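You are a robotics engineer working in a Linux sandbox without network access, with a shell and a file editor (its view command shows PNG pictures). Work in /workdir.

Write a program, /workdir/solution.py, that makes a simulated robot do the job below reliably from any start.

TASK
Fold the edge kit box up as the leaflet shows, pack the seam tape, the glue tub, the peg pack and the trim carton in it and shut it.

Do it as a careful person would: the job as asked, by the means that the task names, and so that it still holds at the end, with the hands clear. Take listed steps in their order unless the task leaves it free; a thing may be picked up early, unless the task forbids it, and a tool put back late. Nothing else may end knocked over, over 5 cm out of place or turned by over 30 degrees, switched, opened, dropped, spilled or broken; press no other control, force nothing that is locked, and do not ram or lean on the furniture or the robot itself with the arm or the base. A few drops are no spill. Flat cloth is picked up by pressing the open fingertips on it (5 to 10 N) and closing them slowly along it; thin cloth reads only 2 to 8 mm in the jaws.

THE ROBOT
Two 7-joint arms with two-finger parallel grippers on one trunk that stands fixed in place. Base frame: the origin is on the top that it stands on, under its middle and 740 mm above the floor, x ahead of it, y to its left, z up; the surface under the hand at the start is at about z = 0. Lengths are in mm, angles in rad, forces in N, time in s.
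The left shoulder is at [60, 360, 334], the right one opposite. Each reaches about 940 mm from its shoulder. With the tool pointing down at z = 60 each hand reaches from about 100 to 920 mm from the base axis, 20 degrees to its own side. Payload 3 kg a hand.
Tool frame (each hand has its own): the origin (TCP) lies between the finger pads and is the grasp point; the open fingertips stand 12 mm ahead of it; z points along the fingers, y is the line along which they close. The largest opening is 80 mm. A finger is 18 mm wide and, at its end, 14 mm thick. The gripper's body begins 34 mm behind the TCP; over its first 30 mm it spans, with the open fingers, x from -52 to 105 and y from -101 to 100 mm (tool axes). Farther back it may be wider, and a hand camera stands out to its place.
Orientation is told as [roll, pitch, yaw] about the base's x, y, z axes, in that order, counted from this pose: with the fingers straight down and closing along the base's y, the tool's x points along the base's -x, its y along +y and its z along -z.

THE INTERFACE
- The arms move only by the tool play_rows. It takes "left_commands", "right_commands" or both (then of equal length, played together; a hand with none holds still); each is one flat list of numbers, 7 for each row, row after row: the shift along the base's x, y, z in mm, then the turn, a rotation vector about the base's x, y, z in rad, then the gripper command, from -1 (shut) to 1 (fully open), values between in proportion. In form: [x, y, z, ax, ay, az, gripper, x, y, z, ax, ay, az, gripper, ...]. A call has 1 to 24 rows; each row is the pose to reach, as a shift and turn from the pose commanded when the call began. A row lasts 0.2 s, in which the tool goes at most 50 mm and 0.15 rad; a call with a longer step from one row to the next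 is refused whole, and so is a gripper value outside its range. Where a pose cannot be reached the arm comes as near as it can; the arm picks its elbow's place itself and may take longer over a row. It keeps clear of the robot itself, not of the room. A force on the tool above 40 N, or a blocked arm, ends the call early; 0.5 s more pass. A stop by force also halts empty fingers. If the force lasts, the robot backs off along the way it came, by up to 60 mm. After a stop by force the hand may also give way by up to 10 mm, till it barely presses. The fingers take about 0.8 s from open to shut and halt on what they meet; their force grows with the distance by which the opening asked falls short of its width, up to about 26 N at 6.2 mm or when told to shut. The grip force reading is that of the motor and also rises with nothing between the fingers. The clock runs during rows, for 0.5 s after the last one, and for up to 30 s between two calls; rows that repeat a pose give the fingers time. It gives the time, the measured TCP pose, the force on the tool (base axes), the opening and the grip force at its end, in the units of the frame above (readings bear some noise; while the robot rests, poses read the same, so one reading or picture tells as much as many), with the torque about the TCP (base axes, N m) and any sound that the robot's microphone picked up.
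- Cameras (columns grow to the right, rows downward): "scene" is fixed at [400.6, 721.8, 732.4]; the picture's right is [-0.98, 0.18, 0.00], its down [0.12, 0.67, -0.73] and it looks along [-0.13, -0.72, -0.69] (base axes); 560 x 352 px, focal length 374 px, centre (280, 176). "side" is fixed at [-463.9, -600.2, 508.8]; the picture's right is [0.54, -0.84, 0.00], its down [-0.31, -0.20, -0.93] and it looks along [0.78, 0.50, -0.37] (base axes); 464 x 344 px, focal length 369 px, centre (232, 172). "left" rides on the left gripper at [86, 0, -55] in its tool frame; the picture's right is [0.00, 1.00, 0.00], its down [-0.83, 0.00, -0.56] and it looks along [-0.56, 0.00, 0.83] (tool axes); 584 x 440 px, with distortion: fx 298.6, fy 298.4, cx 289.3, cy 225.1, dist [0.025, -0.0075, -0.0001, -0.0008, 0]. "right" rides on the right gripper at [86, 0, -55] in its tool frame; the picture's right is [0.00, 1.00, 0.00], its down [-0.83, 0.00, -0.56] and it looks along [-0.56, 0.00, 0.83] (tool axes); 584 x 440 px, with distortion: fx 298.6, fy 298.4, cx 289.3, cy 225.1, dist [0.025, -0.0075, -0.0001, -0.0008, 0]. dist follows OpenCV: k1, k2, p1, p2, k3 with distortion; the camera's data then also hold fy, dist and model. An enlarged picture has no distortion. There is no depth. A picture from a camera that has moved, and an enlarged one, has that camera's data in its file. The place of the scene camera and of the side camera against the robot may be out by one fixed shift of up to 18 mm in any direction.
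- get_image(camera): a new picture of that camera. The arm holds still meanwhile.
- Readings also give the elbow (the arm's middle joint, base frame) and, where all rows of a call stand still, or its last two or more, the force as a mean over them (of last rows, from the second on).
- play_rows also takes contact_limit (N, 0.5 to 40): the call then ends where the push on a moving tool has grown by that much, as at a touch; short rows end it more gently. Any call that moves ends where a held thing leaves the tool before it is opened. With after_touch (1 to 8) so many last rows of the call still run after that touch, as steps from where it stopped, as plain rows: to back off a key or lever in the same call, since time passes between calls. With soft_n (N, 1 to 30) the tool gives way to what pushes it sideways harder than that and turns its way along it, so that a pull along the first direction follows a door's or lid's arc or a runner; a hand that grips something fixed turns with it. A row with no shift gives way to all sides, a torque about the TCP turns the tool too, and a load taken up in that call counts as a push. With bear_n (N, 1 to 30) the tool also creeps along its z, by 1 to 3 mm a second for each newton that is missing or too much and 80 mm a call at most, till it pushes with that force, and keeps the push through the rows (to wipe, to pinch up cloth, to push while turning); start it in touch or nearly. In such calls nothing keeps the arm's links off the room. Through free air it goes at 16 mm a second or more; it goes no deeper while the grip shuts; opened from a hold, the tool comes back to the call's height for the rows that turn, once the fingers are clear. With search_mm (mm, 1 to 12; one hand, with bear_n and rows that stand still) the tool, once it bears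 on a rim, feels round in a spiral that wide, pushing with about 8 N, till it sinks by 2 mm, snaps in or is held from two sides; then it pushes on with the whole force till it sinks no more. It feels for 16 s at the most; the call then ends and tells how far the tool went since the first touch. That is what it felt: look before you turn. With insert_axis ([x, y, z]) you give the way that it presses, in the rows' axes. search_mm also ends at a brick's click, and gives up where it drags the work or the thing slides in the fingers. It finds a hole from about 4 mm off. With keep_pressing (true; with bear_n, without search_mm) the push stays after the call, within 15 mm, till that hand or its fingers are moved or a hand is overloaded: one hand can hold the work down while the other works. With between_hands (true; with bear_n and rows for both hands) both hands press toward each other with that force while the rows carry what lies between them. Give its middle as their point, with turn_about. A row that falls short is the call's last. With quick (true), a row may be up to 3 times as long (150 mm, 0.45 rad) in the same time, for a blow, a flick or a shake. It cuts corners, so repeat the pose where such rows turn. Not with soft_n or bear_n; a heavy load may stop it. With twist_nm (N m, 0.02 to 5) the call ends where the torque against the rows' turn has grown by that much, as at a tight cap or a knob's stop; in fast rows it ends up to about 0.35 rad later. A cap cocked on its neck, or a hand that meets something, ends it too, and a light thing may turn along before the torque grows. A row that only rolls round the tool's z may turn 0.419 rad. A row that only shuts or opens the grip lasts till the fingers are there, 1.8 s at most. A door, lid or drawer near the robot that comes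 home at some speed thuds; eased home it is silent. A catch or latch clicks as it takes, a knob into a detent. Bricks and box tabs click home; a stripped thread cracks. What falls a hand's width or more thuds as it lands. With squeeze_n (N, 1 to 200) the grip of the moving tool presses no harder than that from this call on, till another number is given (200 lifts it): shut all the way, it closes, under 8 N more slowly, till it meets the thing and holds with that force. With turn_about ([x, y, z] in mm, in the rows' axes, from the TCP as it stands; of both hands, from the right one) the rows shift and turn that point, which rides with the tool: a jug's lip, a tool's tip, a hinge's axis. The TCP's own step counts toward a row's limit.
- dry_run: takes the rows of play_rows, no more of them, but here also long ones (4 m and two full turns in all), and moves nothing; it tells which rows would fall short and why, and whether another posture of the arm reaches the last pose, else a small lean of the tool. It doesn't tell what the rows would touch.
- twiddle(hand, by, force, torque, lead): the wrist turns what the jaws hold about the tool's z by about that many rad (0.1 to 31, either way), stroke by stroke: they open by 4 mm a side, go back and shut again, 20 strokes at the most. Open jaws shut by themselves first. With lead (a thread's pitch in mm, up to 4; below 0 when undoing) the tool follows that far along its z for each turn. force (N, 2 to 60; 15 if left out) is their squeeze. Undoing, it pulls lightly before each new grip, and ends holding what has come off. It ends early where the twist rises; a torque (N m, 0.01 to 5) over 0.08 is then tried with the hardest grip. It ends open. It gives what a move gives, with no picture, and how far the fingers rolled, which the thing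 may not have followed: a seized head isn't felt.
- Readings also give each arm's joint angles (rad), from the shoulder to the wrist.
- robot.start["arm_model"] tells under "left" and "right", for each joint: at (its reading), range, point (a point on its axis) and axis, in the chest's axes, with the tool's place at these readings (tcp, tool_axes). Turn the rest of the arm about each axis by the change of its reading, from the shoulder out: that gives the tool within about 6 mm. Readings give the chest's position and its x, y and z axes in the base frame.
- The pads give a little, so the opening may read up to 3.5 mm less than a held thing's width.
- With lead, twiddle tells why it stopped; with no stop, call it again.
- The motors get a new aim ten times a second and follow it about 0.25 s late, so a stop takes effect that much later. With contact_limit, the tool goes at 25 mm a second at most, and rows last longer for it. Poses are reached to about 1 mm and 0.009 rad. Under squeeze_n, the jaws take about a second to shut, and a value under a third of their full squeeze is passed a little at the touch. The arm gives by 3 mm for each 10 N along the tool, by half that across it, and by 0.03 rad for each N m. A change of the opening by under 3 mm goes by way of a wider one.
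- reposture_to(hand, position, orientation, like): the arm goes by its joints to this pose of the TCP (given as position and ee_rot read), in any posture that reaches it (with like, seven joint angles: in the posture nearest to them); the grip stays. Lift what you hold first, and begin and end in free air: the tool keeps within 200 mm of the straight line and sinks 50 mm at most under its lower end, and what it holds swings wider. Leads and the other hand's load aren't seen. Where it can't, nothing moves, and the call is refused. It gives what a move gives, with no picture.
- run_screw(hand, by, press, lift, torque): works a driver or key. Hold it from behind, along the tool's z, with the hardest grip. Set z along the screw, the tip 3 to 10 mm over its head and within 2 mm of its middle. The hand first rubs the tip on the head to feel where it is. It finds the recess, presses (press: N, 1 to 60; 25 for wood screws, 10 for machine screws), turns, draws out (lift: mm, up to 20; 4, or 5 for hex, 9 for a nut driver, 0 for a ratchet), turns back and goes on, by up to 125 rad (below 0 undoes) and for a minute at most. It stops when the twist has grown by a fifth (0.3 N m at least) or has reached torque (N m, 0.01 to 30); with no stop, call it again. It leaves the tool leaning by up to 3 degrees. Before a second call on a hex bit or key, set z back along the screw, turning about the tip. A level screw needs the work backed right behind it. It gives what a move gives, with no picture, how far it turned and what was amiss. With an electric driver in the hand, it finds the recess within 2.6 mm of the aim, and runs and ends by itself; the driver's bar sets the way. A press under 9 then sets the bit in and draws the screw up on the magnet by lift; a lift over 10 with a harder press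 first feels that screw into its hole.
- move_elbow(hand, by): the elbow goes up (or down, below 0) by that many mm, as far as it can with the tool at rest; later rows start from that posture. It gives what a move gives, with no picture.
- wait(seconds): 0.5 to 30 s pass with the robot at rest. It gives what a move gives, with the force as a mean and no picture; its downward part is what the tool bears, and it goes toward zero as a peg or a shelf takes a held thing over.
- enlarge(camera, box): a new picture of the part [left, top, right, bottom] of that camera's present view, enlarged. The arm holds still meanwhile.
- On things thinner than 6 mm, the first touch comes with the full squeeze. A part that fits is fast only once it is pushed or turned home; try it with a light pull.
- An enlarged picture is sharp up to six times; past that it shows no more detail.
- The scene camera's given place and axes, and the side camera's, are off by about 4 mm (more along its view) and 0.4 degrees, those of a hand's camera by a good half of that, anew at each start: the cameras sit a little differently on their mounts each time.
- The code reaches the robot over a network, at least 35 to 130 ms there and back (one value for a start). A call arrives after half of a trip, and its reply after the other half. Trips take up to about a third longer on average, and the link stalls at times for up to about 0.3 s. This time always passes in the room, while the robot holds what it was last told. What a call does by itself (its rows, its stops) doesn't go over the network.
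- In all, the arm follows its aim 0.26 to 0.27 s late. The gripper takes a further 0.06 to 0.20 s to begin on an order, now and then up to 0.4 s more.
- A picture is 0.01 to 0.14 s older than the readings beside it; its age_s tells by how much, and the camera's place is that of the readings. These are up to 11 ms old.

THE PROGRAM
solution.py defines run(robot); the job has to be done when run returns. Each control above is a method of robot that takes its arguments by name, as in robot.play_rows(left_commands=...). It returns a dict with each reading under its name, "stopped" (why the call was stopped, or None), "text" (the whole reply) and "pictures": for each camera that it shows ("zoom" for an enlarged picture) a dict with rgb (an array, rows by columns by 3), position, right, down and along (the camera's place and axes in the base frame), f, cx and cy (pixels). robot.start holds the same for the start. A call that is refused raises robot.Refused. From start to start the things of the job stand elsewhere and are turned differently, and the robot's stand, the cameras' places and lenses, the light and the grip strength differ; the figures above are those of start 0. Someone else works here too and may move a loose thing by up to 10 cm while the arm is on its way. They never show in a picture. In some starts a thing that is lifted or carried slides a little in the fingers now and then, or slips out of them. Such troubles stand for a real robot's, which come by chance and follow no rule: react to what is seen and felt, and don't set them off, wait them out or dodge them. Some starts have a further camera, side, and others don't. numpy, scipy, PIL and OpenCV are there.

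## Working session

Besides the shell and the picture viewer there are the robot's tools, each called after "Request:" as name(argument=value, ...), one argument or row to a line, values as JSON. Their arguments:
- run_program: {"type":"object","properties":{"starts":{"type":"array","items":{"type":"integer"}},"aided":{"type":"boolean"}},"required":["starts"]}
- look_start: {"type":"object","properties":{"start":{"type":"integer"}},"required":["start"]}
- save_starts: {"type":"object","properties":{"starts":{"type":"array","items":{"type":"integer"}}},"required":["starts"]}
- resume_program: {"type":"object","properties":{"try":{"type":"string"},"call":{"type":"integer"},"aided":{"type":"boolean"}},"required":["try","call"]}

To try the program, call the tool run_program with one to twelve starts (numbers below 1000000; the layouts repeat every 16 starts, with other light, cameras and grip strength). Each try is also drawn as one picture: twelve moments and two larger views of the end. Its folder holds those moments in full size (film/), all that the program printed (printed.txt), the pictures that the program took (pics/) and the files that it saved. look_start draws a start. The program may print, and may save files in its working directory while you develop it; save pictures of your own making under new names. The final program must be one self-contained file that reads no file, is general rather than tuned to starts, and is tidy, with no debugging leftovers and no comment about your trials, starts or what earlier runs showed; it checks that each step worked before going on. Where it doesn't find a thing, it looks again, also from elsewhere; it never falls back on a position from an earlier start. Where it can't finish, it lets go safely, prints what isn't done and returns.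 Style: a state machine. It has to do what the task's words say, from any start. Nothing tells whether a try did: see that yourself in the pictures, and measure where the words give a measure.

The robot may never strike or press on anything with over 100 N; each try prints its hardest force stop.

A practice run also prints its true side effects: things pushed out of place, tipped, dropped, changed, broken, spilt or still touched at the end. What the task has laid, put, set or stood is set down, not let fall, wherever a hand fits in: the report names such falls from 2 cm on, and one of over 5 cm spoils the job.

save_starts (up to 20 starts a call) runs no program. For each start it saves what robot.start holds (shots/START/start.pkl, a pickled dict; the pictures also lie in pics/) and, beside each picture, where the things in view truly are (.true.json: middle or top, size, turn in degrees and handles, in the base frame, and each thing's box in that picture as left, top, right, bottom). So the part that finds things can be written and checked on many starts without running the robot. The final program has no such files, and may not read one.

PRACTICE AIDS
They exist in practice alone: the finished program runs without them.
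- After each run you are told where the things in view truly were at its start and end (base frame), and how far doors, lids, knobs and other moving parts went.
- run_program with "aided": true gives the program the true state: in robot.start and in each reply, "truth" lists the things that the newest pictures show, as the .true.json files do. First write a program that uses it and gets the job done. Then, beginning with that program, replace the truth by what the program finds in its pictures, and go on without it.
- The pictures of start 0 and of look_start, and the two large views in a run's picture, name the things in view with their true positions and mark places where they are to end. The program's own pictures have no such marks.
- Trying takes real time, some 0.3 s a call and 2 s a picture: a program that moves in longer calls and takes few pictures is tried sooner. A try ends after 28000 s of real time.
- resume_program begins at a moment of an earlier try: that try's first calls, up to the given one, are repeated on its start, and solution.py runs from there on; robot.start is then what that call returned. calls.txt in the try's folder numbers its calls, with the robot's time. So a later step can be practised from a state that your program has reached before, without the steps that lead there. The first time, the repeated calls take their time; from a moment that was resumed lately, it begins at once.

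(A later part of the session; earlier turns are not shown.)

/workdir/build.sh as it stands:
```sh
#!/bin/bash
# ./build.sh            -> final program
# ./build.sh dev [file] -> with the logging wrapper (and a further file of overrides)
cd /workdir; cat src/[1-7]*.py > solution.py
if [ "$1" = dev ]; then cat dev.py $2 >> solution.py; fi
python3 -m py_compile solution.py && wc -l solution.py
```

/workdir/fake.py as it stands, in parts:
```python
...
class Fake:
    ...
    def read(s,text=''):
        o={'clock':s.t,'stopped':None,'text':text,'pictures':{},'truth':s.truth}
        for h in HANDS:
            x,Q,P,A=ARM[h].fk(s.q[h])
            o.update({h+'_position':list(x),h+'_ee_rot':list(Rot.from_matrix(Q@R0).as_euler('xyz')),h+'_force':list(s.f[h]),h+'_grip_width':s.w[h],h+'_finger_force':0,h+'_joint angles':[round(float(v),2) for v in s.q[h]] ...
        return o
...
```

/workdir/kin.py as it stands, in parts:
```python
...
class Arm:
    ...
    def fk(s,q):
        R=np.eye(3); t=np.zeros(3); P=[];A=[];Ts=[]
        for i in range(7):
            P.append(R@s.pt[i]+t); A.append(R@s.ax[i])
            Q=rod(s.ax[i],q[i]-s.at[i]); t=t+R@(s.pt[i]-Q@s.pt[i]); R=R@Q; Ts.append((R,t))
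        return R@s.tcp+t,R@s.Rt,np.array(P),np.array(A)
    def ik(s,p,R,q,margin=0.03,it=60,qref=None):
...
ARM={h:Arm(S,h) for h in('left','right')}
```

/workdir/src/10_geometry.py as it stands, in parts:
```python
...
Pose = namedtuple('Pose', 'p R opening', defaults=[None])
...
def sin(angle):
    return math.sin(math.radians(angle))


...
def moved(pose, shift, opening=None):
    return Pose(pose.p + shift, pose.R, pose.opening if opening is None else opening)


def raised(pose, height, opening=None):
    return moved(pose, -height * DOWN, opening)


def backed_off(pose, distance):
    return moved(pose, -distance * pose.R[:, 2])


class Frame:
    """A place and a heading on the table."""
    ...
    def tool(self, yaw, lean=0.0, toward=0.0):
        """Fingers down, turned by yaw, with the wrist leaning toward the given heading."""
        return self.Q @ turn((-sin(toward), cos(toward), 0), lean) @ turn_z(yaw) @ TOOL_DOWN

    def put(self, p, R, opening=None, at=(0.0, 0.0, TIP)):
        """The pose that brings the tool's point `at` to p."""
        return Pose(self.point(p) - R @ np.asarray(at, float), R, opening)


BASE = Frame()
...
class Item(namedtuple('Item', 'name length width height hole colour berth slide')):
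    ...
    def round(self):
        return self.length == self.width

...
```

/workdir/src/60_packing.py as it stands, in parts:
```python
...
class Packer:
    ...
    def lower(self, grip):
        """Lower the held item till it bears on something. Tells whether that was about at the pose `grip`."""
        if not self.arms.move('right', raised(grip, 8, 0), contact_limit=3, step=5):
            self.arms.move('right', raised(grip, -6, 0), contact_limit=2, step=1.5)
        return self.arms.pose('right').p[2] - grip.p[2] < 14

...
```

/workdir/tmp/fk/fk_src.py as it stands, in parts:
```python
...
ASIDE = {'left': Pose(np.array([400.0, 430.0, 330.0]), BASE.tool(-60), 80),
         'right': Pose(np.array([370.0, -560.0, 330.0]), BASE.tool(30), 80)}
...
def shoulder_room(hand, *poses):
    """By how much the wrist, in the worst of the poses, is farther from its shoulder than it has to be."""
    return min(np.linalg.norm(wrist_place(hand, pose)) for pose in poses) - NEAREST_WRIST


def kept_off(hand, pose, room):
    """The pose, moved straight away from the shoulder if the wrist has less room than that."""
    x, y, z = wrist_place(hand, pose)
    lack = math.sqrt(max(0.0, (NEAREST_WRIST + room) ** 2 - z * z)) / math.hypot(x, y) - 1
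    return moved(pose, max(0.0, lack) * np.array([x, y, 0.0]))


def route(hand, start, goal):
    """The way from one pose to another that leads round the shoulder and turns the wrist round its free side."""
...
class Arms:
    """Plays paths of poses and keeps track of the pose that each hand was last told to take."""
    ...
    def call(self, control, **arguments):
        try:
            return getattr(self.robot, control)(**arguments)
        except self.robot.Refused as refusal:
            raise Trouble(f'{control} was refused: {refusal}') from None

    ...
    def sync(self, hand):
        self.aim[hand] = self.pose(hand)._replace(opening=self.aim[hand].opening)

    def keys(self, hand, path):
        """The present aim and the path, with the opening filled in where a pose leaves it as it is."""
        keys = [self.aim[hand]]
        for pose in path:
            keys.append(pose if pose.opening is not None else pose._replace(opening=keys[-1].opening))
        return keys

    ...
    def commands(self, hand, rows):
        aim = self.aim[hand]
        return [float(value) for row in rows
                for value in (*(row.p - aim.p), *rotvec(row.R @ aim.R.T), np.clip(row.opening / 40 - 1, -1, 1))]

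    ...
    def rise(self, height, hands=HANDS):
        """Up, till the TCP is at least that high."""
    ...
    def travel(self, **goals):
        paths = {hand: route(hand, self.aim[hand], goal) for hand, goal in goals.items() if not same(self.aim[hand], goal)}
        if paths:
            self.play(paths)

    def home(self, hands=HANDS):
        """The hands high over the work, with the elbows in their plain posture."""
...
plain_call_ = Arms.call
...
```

```bash
cd /workdir
python3 - <<'E'
import numpy as np,sys,math
sys.path.insert(0,'/workdir')
from kin import ARM
exec(open('/workdir/src/10_geometry.py').read())
for q3 in(-0.9,-0.5,0.5,0.9):
    q=np.array([1.2-q3,0.3,q3,1.9,0,0.9,-0.4]); 
    q,e=ARM['left'].ik(np.array([240,-170,200.]),BASE.tool(-90),q,qref=q.copy(),it=200)
    x,R,P,A=ARM['left'].fk(q); print(q.round(2).tolist(),round(e,1),P[3].round())
E
cat > tmp/o3.py <<'E'
def run(robot):
    arms = Arms(robot)
    def code(hand, path):
        r = plain_call_(arms, 'dry_run', **{hand + '_commands': arms.commands(hand, arms.keys(hand, path)[1:])})
        t = r.get(hand + ' hand would fall short')
        if not t: return '.'
        c = 'B' if "robot's body" in t else 'A' if 'other arm' in t else 'J' if 'joint' in t else '?'
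        return c.lower() if 'another posture' in t else c
    arms.rise(260); arms.home(); arms.travel(left=ASIDE['left'])
    T = [('g5', 91, -244, (15, 30, 45, 60, 75)), ('g13', 120, -241, (15, 30, 45, 60)), ('p0', 83, -235, (92, 77, 62)), ('p0e', 83, -213, (92, 77, 62, 47)),
         ('c8', 59, -200, (1, 91, 21, 71)), ('c10', 3, -223, (62, 45)), ('t10', 43, -121, (0, 15, 75, 90)), ('c4', 110, -186, (-32, 58)), ('p3', 88, -177, (-46, -20, 134)),
         ('p6', 79, -573, (9, -11)), ('g1', 141, -576, (-70, -40))]
    for n, x, y, yaws in T:
        row = []
        for yaw in yaws:
            s = ''
            for lean in (14, 22, 30, 36, 42, 47, 52):
                g = Frame(x, y).put((0, 0, 11.5), BASE.tool(yaw, lean, yaw), 60, (0, 0, 8))
                if shoulder_room('right', g) < -25: s += ' '; continue
                h = backed_off(g, 70); gate = kept_off('right', raised(moved(h, (max(0, 240 - h.p[0]), 0, 0)), 60), 20)
                s += code('right', route('right', arms.aim['right'], gate) + [h, g])
            row.append(f'{yaw}:[{s}]')
        print('R', n, *row)
    for aside in (Pose(np.array([500., -520, 380]), BASE.tool(30), 80), Pose(np.array([330., -600, 560]), BASE.tool(0), 80)):
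        arms.travel(right=aside); print('aside', aside.p, np.round(arms.reply['right_joint angles'], 2).tolist(), arms.reply['right_elbow'])
        for like in LIKES_:
            try:
                arms.reply = arms.call('reposture_to', hand='left', position=[240, -170, 200], orientation=[0, 0, -math.pi / 2], like=like)
            except Trouble as e:
                print(e); continue
            arms.sync('left'); print(' elbow', arms.reply['left_elbow'], np.round(arms.reply['left_joint angles'], 2).tolist())
            out = []
            for n, x, y, yaws in (('g5', 91, -244, (-90, -120)), ('p0', 83, -235, (-88,)), ('p0e', 83, -215, (-88,)), ('c8', 59, -200, (-89, -179, 1)), ('c10', 3, -223, (-118, -28)), ('t10', 43, -121, (-90,)), ('c4', 110, -186, (-32, -122))):
                for yaw in yaws:
                    s = ''
                    for lean, to in ((0, 0), (12, 90), (24, 90)):
                        g = Frame(x, y).put((0, 0, 11.5), BASE.tool(yaw, lean, yaw + 180 if sin(yaw) < 0 else yaw), 60, (0, 0, 8))
                        s += code('left', [backed_off(g, 70), g])
                    out.append(f'{n}/{yaw}:[{s}]')
            print('  L', *out)
E
```

```text
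[2.02, 0.29, -0.79, 2.16, 0.29, 0.79, -0.53] 0.0 [ 50. 202. 620.]
[1.69, 0.23, -0.46, 2.17, 0.15, 0.77, -0.43] 0.0 [ 78. 212. 625.]
[0.77, 0.23, 0.48, 2.17, -0.15, 0.77, -0.22] 0.0 [137. 232. 624.]
[0.46, 0.3, 0.8, 2.16, -0.3, 0.8, -0.12] 0.0 [166. 242. 619.]
```

```bash
cd /workdir && python3 - <<'E' >> tmp/o3.py
import numpy as np,sys,math
sys.path.insert(0,'/workdir')
from kin import ARM
exec(open('/workdir/src/10_geometry.py').read())
L=[]
for q in ([1.24,0.2,0,2.17,0,0.77,-0.33],[0.1,0.55,1.1,2.16,-0.6,0.9,0.1],[0.0,0.95,1.3,2.15,-0.9,1.1,0.4]):
    q=np.array(q); q,e=ARM['left'].ik(np.array([240,-170,200.]),BASE.tool(-90),q,qref=q.copy(),it=200); L.append(q.round(2).tolist())
    print('#',e,ARM['left'].fk(q)[2][3].round())
print('LIKES_ =',L)
E
tail -4 tmp/o3.py; ./build.sh dev tmp/o3.py
```

```text
# 9.219223206754786e-05 [107. 222. 626.]
# 0.000528073620112726 [230. 262. 595.]
# 0.0013835629626427594 [309. 284. 532.]
LIKES_ = [[1.24, 0.21, 0.0, 2.17, -0.0, 0.77, -0.33], [0.13, 0.5, 1.17, 2.13, -0.61, 0.89, 0.09], [-0.02, 0.85, 1.41, 2.09, -0.97, 1.12, 0.3]]
1866 solution.py
```

Request:
run_program(
  starts=[0],
  aided=true,
)

```text
start 0: the program ran to its end; ended at 81 s after 398 calls; force stops 0; side effects: none; picture: runs/063_start0/film.png
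truly, at the start (base frame, mm): edge kit box middle [216.0, 85.0, 2.0], turned 27.0 degrees; seam tape middle [191.0, -189.0, 10.0], turned -6.0 degrees; edge kit box inside top [215.0, 87.0, 3.0], turned 27.0 degrees; glue tub middle [266.0, -281.0, 12.0], turned -82.0 degrees; peg pack middle [83.0, -235.0, 11.0], turned 92.0 degrees; trim carton middle [406.0, -227.0, 10.0], turned 148.0 degrees; box leaflet middle [580.0, 83.0, 133.0], turned -99.0 degrees; fabric bolt middle [464.0, -480.0, 20.0], turned -89.0 degrees; edge kit box right front ear middle [363.0, 40.0, 2.0], turned to -0.0 degrees (shut 90.0, open 0.0); edge kit box inner wall middle [289.0, -59.0, 2.0], turned to 0.0 degrees (shut 90.0, open 0.0); edge kit box wall top middle [276.0, -34.0, 2.0], turned to -0.0 degrees (shut 90.0, open 0.0); edge kit box right side middle [315.0, 135.0, 2.0], turned to 0.0 degrees (shut 90.0, open 0.0); edge kit box front wall middle [264.0, -10.0, 2.0], turned to -0.0 degrees (shut 90.0, open 0.0)
truly, at the end (base frame, mm): edge kit box middle [216.0, 85.0, 2.0], turned 27.0 degrees; seam tape middle [191.0, -189.0, 10.0], turned -6.0 degrees; edge kit box inside top [215.0, 87.0, 3.0], turned 27.0 degrees; glue tub middle [266.0, -281.0, 12.0], turned -82.0 degrees; peg pack middle [83.0, -235.0, 11.0], turned 92.0 degrees; trim carton middle [406.0, -227.0, 10.0], turned 148.0 degrees; edge kit box inner wall middle [289.0, -59.0, 2.0], turned to 0.0 degrees (shut 90.0, open 0.0); edge kit box left front ear middle [165.0, -61.0, 2.0], turned to -0.0 degrees (shut 90.0, open 0.0); edge kit box wall top middle [276.0, -34.0, 2.0], turned to -0.0 degrees (shut 90.0, open 0.0); edge kit box front wall middle [264.0, -10.0, 2.0], turned to -0.0 degrees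 (shut 90.0, open 0.0); edge kit box left side middle [116.0, 35.0, 2.0], turned to 0.0 degrees (shut 90.0, open 0.0); edge kit box right front ear middle [363.0, 40.0, 2.0], turned to -0.0 degrees (shut 90.0, open 0.0); edge kit box right side middle [315.0, 135.0, 2.0], turned to 0.0 degrees (shut 90.0, open 0.0); edge kit box left back ear middle [69.0, 129.0, 2.0], turned to 0.0 degrees (shut 90.0, open 0.0); edge kit box back wall middle [167.0, 180.0, 2.0], turned to -0.0 degrees (shut 90.0, open 0.0); fabric bolt middle [464.0, -480.0, 20.0], turned -89.0 degrees
truly, parts that move: edge kit box right front ear turns from 90 (shut) to 0 (open) degrees: -0 at the start, -0 to -0 on the way, -0 at the end; edge kit box inner wall turns from 90 (shut) to 0 (open) degrees: 0 at the start, 0 to 0 on the way, 0 at the end; edge kit box wall top turns from 90 (shut) to 0 (open) degrees: -0 at the start, -0 to -0 on the way, -0 at the end; edge kit box right side turns from 90 (shut) to 0 (open) degrees: 0 at the start, 0 to 0 on the way, 0 at the end; edge kit box front wall turns from 90 (shut) to 0 (open) degrees: -0 at the start, -0 to -0 on the way, -0 at the end; edge kit box right back ear turns from 90 (shut) to 0 (open) degrees: 0 at the start, 0 to 0 on the way, 0 at the end; edge kit box back wall turns from 90 (shut) to 0 (open) degrees: -0 at the start, -0 to -0 on the way, -0 at the end; edge kit box right lid wing turns from 90 (shut) to 0 (open) degrees: 0 at the start, 0 to 0 on the way, 0 at the end
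R g5 15:[    BBB] 30:[   BBBB] 45:[   BBB.] 60:[   JBB.] 75:[  BJBB.]
R g13 15:[   B...] 30:[  BJB..] 45:[  BBB..] 60:[  BBB..]
R p0 92:[  BBB..] 77:[  BBB..] 62:[  BJB..]
R p0e 92:[  B....] 77:[  B....] 62:[  B....] 47:[  B....]
R c8 1:[    JBB] 91:[ B.....] 21:[   BBBB] 71:[ B.....]
R c10 62:[  BB...] 45:[   BBBB]
R t10 0:[ ......] 15:[BBBBBB.] 75:[.bbBBBB] 90:[..BBBBB]
R c4 -32:[     JB] 58:[ ......]
R p3 -46:[       ] -20:[    JBB] 134:[ ..bBBB]
R p6 9:[  .....] -11:[ ......]
R g1 -70:[.......] -40:[.......]
aside [ 500. -520.  380.] [0.08, -0.3, -0.39, 2.24, -0.12, 1.18, -0.78] [43.3, -393.5, 660.0]
 elbow [108.5, 224.5, 626.7] [1.22, 0.21, 0.03, 2.17, -0.01, 0.76, -0.32]
  L g5/-90:[ABB] g5/-120:[ABB] p0/-88:[ABB] p0e/-88:[A..] c8/-89:[a..] c8/-179:[ABB] c8/1:[ABA] c10/-118:[ABB] c10/-28:[AAB] t10/-90:[BBB] c4/-32:[BBB] c4/-122:[...]
 elbow [226.0, 257.4, 596.9] [0.14, 0.49, 1.15, 2.14, -0.58, 0.88, 0.07]
  L g5/-90:[ABB] g5/-120:[ABB] p0/-88:[ABB] p0e/-88:[A..] c8/-89:[a..] c8/-179:[ABB] c8/1:[ABB] c10/-118:[ABB] c10/-28:[AAB] t10/-90:[BBB] c4/-32:[BBB] c4/-122:[...]
 elbow [300.2, 282.5, 541.5] [-0.01, 0.8, 1.39, 2.1, -0.93, 1.09, 0.28]
  L g5/-90:[ABB] g5/-120:[ABB] p0/-88:[ABB] p0e/-88:[A..] c8/-89:[a..] c8/-179:[ABB] c8/1:[ABB] c10/-118:[ABB] c10/-28:[AAB] t10/-90:[BBB] c4/-32:[BBB] c4/-122:[...]
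aside [ 330. -600.  560.] [-0.13, -0.63, -0.38, 2.03, -0.22, 1.71, -0.48] [-68.6, -375.1, 635.7]
 elbow [107.3, 224.2, 624.9] [1.23, 0.21, 0.02, 2.17, -0.0, 0.77, -0.32]
  L g5/-90:[AAB] g5/-120:[ABB] p0/-88:[ABB] p0e/-88:[A..] c8/-89:[a..] c8/-179:[ABB] c8/1:[ABB] c10/-118:[AAB] c10/-28:[AAB] t10/-90:[BBB] c4/-32:[BBB] c4/-122:[a..]
 elbow [225.8, 259.6, 600.1] [0.14, 0.48, 1.15, 2.14, -0.58, 0.88, 0.07]
  L g5/-90:[AAB] g5/-120:[ABB] p0/-88:[ABB] p0e/-88:[A..] c8/-89:[a..] c8/-179:[ABB] c8/1:[ABB] c10/-118:[AAB] c10/-28:[AAB] t10/-90:[BBB] c4/-32:[BBB] c4/-122:[a..]
 elbow [299.1, 284.2, 542.3] [-0.01, 0.8, 1.38, 2.1, -0.92, 1.08, 0.27]
  L g5/-90:[AAB] g5/-120:[ABB] p0/-88:[ABB] p0e/-88:[A..] c8/-89:[a..] c8/-179:[ABB] c8/1:[ABB] c10/-118:[AAB] c10/-28:[AAB] t10/-90:[BBB] c4/-32:[BBB] c4/-122:[a..]
```

```bash
cd /workdir
f() { grep -v "hold_down:[23]\|look:\|let_go\|recover" | sed -e 's/^[0-9]* t[0-9]* //' -e 's/<[a-z_]*:[0-9]*//' -e 's/ w[0-9.]*//g' -e 's/L([^)]*) F/LF/' | cut -c1-150; }; sed -n '/crease:4<fold_side/,$p' runs/062_start3/log.txt | f | head -34; echo; sed -n '/=== roll and/,$p' runs/062_start11/log.txt | f | head -34
```

```text
crease:4   L(44.6,44.5,83.6) R(-153.9,-21.0,70.2) |  (290.8,-26.3,2.9)
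hold_down:5   LF(-1.7,2.8,19.2) |  (290.6,-26.3,2.9)
lift_edge:8   LF(-2.9,3.7,26.3) R(-152.7,-19.7,7.3) |  (290.8,-26.3,2.9)
lift_edge:9   LF(-2.0,4.8,25.9) R(-150.4,-21.0,1.3) |  (290.8,-26.3,2.9)
lift_edge:9   LF(-3.7,4.5,25.9) R(-151.2,-19.7,1.5) |  (290.8,-26.3,2.9)
lift_edge:9   LF(-3.1,4.9,26.8) R(-151.7,-20.7,1.6) |  (290.8,-26.3,2.9)
lift_edge:10   LF(-2.3,3.5,26.7) R(-146.8,-20.3,2.2) F(-1.2,0.1,0.6) |  (290.8,-26.3,2.9) touch
lift_edge:12   LF(-2.5,3.0,25.6) R(-145.8,-20.5,2.5) F(-5.4,0.2,0.6) |  (291.0,-26.6,2.8)
lift_edge:14   LF(0.6,1.9,25.0) R(-144.5,-20.5,3.2) F(-6.6,-0.6,-0.1) | LS=3 (291.8,-26.8,2.9)
lift_edge:17   LF(0.5,0.1,24.3) R(-144.9,-20.9,4.1) F(-6.8,-1.4,-0.1) |  (291.9,-26.9,3.2)
lift_edge:21   LF(2.1,-0.5,23.5) R(-143.9,-20.3,10.3) F(-9.1,-4.8,-1.9) | LS=10 (293.3,-27.3,3.7)
lift_edge:21   LF(4.0,-0.6,24.0) R(-124.3,-14.4,28.1) F(0.7,0.3,1.1) | LS=0 (295.2,-28.4,4.8)
*** TROUBLE in fold up the left side: the edge slipped off the finger
  FIT ok 0.1s (293.4,-26.7,4.9) n387 0.99 err(-0.5,-0.8,0.0) LS=0/0
=== fold up the left side | call 137 t237 real 353
crease:4   L(44.8,44.2,84.7) R(-154.8,-20.6,69.4) |  (293.8,-25.7,4.9)
hold_down:5   LF(-4.7,3.8,20.1) |  (294.0,-25.7,4.9)
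lift_edge:8   LF(-5.7,4.3,24.3) R(-154.1,-21.1,6.4) |  (294.0,-25.7,4.9)
lift_edge:9   LF(-6.1,3.5,24.1) R(-150.7,-21.3,0.7) |  (294.0,-25.9,4.7)
lift_edge:9   LF(-5.7,4.3,23.8) R(-151.2,-20.1,1.7) |  (294.0,-25.9,4.7)
lift_edge:9   LF(-5.7,4.2,23.8) R(-151.5,-21.1,1.6) |  (294.0,-25.9,4.7)
lift_edge:10   LF(-5.7,3.3,24.0) R(-146.7,-20.2,1.7) F(0.1,-0.9,0.4) |  (294.0,-25.9,4.7) touch
lift_edge:12   LF(-3.8,3.6,24.3) R(-145.9,-19.6,1.6) F(-4.7,-0.1,0.5) |  (295.4,-26.4,5.1)
lift_edge:14   LF(-1.0,2.3,24.7) R(-144.1,-20.2,3.7) F(-6.2,-0.3,-0.6) | LS=4 (296.0,-26.4,4.9)
lift_edge:17   LF(0.4,2.4,24.3) R(-145.2,-19.7,4.1) F(-5.6,-1.9,-1.1) |  (296.7,-27.0,5.4)
lift_edge:21   LF(2.6,0.8,23.6) R(-143.9,-19.4,9.9) F(-6.7,-5.1,-2.3) | LS=11 (298.1,-27.3,5.9)
lift_edge:21   LF(2.5,-1.2,26.2) R(-129.8,-13.1,28.0) | LS=2 (300.0,-28.4,7.0)
*** TROUBLE in fold up the left side: the edge slipped off the finger
=== END state=fold up the left side call 154 t270 real 399

=== roll and lock the frontall | call 197 t378 real 648
roll_front:14   L(-35.1,50.3,96.8) R(0.1,-203.7,69.9) |  (273.2,-17.8,27.1)
hold_down:5   LF(0.7,0.3,18.4) |  (273.1,-17.7,27.0)
lift_edge:8   LF(1.3,1.5,24.1) R(1.1,-205.0,6.5) |  (273.1,-17.9,27.0)
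lift_edge:9   LF(1.1,1.8,25.2) R(0.9,-203.5,1.4) |  (273.1,-17.9,27.0)
lift_edge:9   LF(0.6,0.7,24.6) R(-0.1,-202.5,1.8) F(0.3,-0.9,0.6) |  (273.1,-17.9,27.0)
lift_edge:9   LF(1.5,2.5,24.2) R(-0.3,-202.6,1.8) F(0.7,0.8,0.1) |  (273.1,-17.9,27.0)
lift_edge:10   LF(0.2,2.1,24.2) R(-1.3,-198.8,1.8) F(-0.9,-1.0,0.2) |  (273.1,-17.9,27.0) touch
lift_edge:12   LF(0.6,1.8,24.3) R(-1.1,-197.9,1.1) F(-1.2,-6.9,1.0) |  (273.1,-17.7,27.0)
lift_edge:14   LF(1.5,2.4,24.7) R(-1.0,-196.1,3.6) F(-0.2,-5.5,-0.5) | FW=2 (272.9,-17.8,27.2)
lift_edge:17   LF(0.8,2.6,24.3) R(-0.8,-197.1,3.4) F(1.0,-5.9,0.6) |  (273.0,-17.5,27.3)
lift_edge:21   LF(0.3,2.0,25.5) R(-0.8,-196.3,13.4) F(0.4,-6.3,-1.0) | IW=2 WT=3 FW=5 (273.0,-17.3,27.3)
lift_edge:21   LF(1.2,2.9,25.0) R(-0.9,-191.6,33.4) F(0.4,-3.6,-0.5) | IW=7 WT=8 FW=11 (273.1,-17.2,27.4)
lift_edge:21   LF(0.6,2.7,24.4) R(-1.2,-184.6,51.1) | IW=9 WT=10 FW=20 (273.0,-17.2,27.4)
*** TROUBLE in roll and lock the frontall: the edge slipped off the finger
  FIT ok 0.2s (268.5,-10.4,27.7) n342 0.96 err(0.1,-0.8,0.1) LS=82/81 RS=83/82 LFE=81/82 RFE=81/81 FW=3/5 WT=-7/1 IW=15/1
=== roll and lock the frontall | call 219 t418 real 704
roll_front:14   LF(0.6,-0.3,1.0) R(-0.3,-203.7,69.8) |  (268.1,-9.7,27.6)
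hold_down:5   LF(-1.2,0.8,18.2) |  (268.3,-9.9,27.8)
lift_edge:8   LF(-1.0,-0.5,23.5) R(-1.6,-203.7,7.1) |  (268.3,-9.9,27.8)
lift_edge:9   LF(-0.2,0.8,23.3) R(-1.9,-202.9,0.9) F(-0.4,-1.4,2.1) |  (268.3,-9.9,27.8)
lift_edge:9   LF(-1.2,1.0,23.6) R(-1.0,-202.0,0.9) |  (268.3,-9.9,27.8)
lift_edge:9   LF(-1.1,0.7,23.4) R(-1.0,-203.1,2.2) |  (268.3,-9.9,27.8)
lift_edge:10   LF(-1.7,0.8,23.2) R(-0.0,-197.8,2.0) |  (268.3,-9.8,27.7) touch
lift_edge:12   LF(-0.7,0.7,23.4) R(0.6,-197.1,3.3) F(0.2,-6.1,0.7) |  (268.1,-9.2,27.5)
lift_edge:14   LF(-1.1,1.6,23.6) R(0.3,-195.0,4.9) F(0.0,-7.1,1.0) | FW=8 (268.1,-9.1,27.6)
lift_edge:17   LF(-1.6,2.1,24.3) R(0.6,-195.8,5.3) F(1.2,-8.3,-0.2) |  (268.2,-9.0,27.7)
lift_edge:21   LF(-1.3,2.7,23.9) R(0.2,-194.2,14.9) F(2.7,-4.5,-0.2) | IW=3 WT=4 FW=11 (268.1,-8.8,27.9)
lift_edge:21   LF(-0.9,2.3,23.5) R(0.6,-187.2,34.5) F(0.1,-2.1,-0.7) | IW=7 WT=8 FW=19 (268.0,-8.9,27.8)
lift_edge:21   LF(-0.6,2.3,23.7) R(-0.7,-179.3,52.2) F(0.4,-1.0,0.5) | IW=8 WT=9 FW=26 (268.1,-8.8,27.9)
*** TROUBLE in roll and lock the frontall: the edge slipped off the finger
=== END state=roll and lock the frontall call 237 t456 real 751
```

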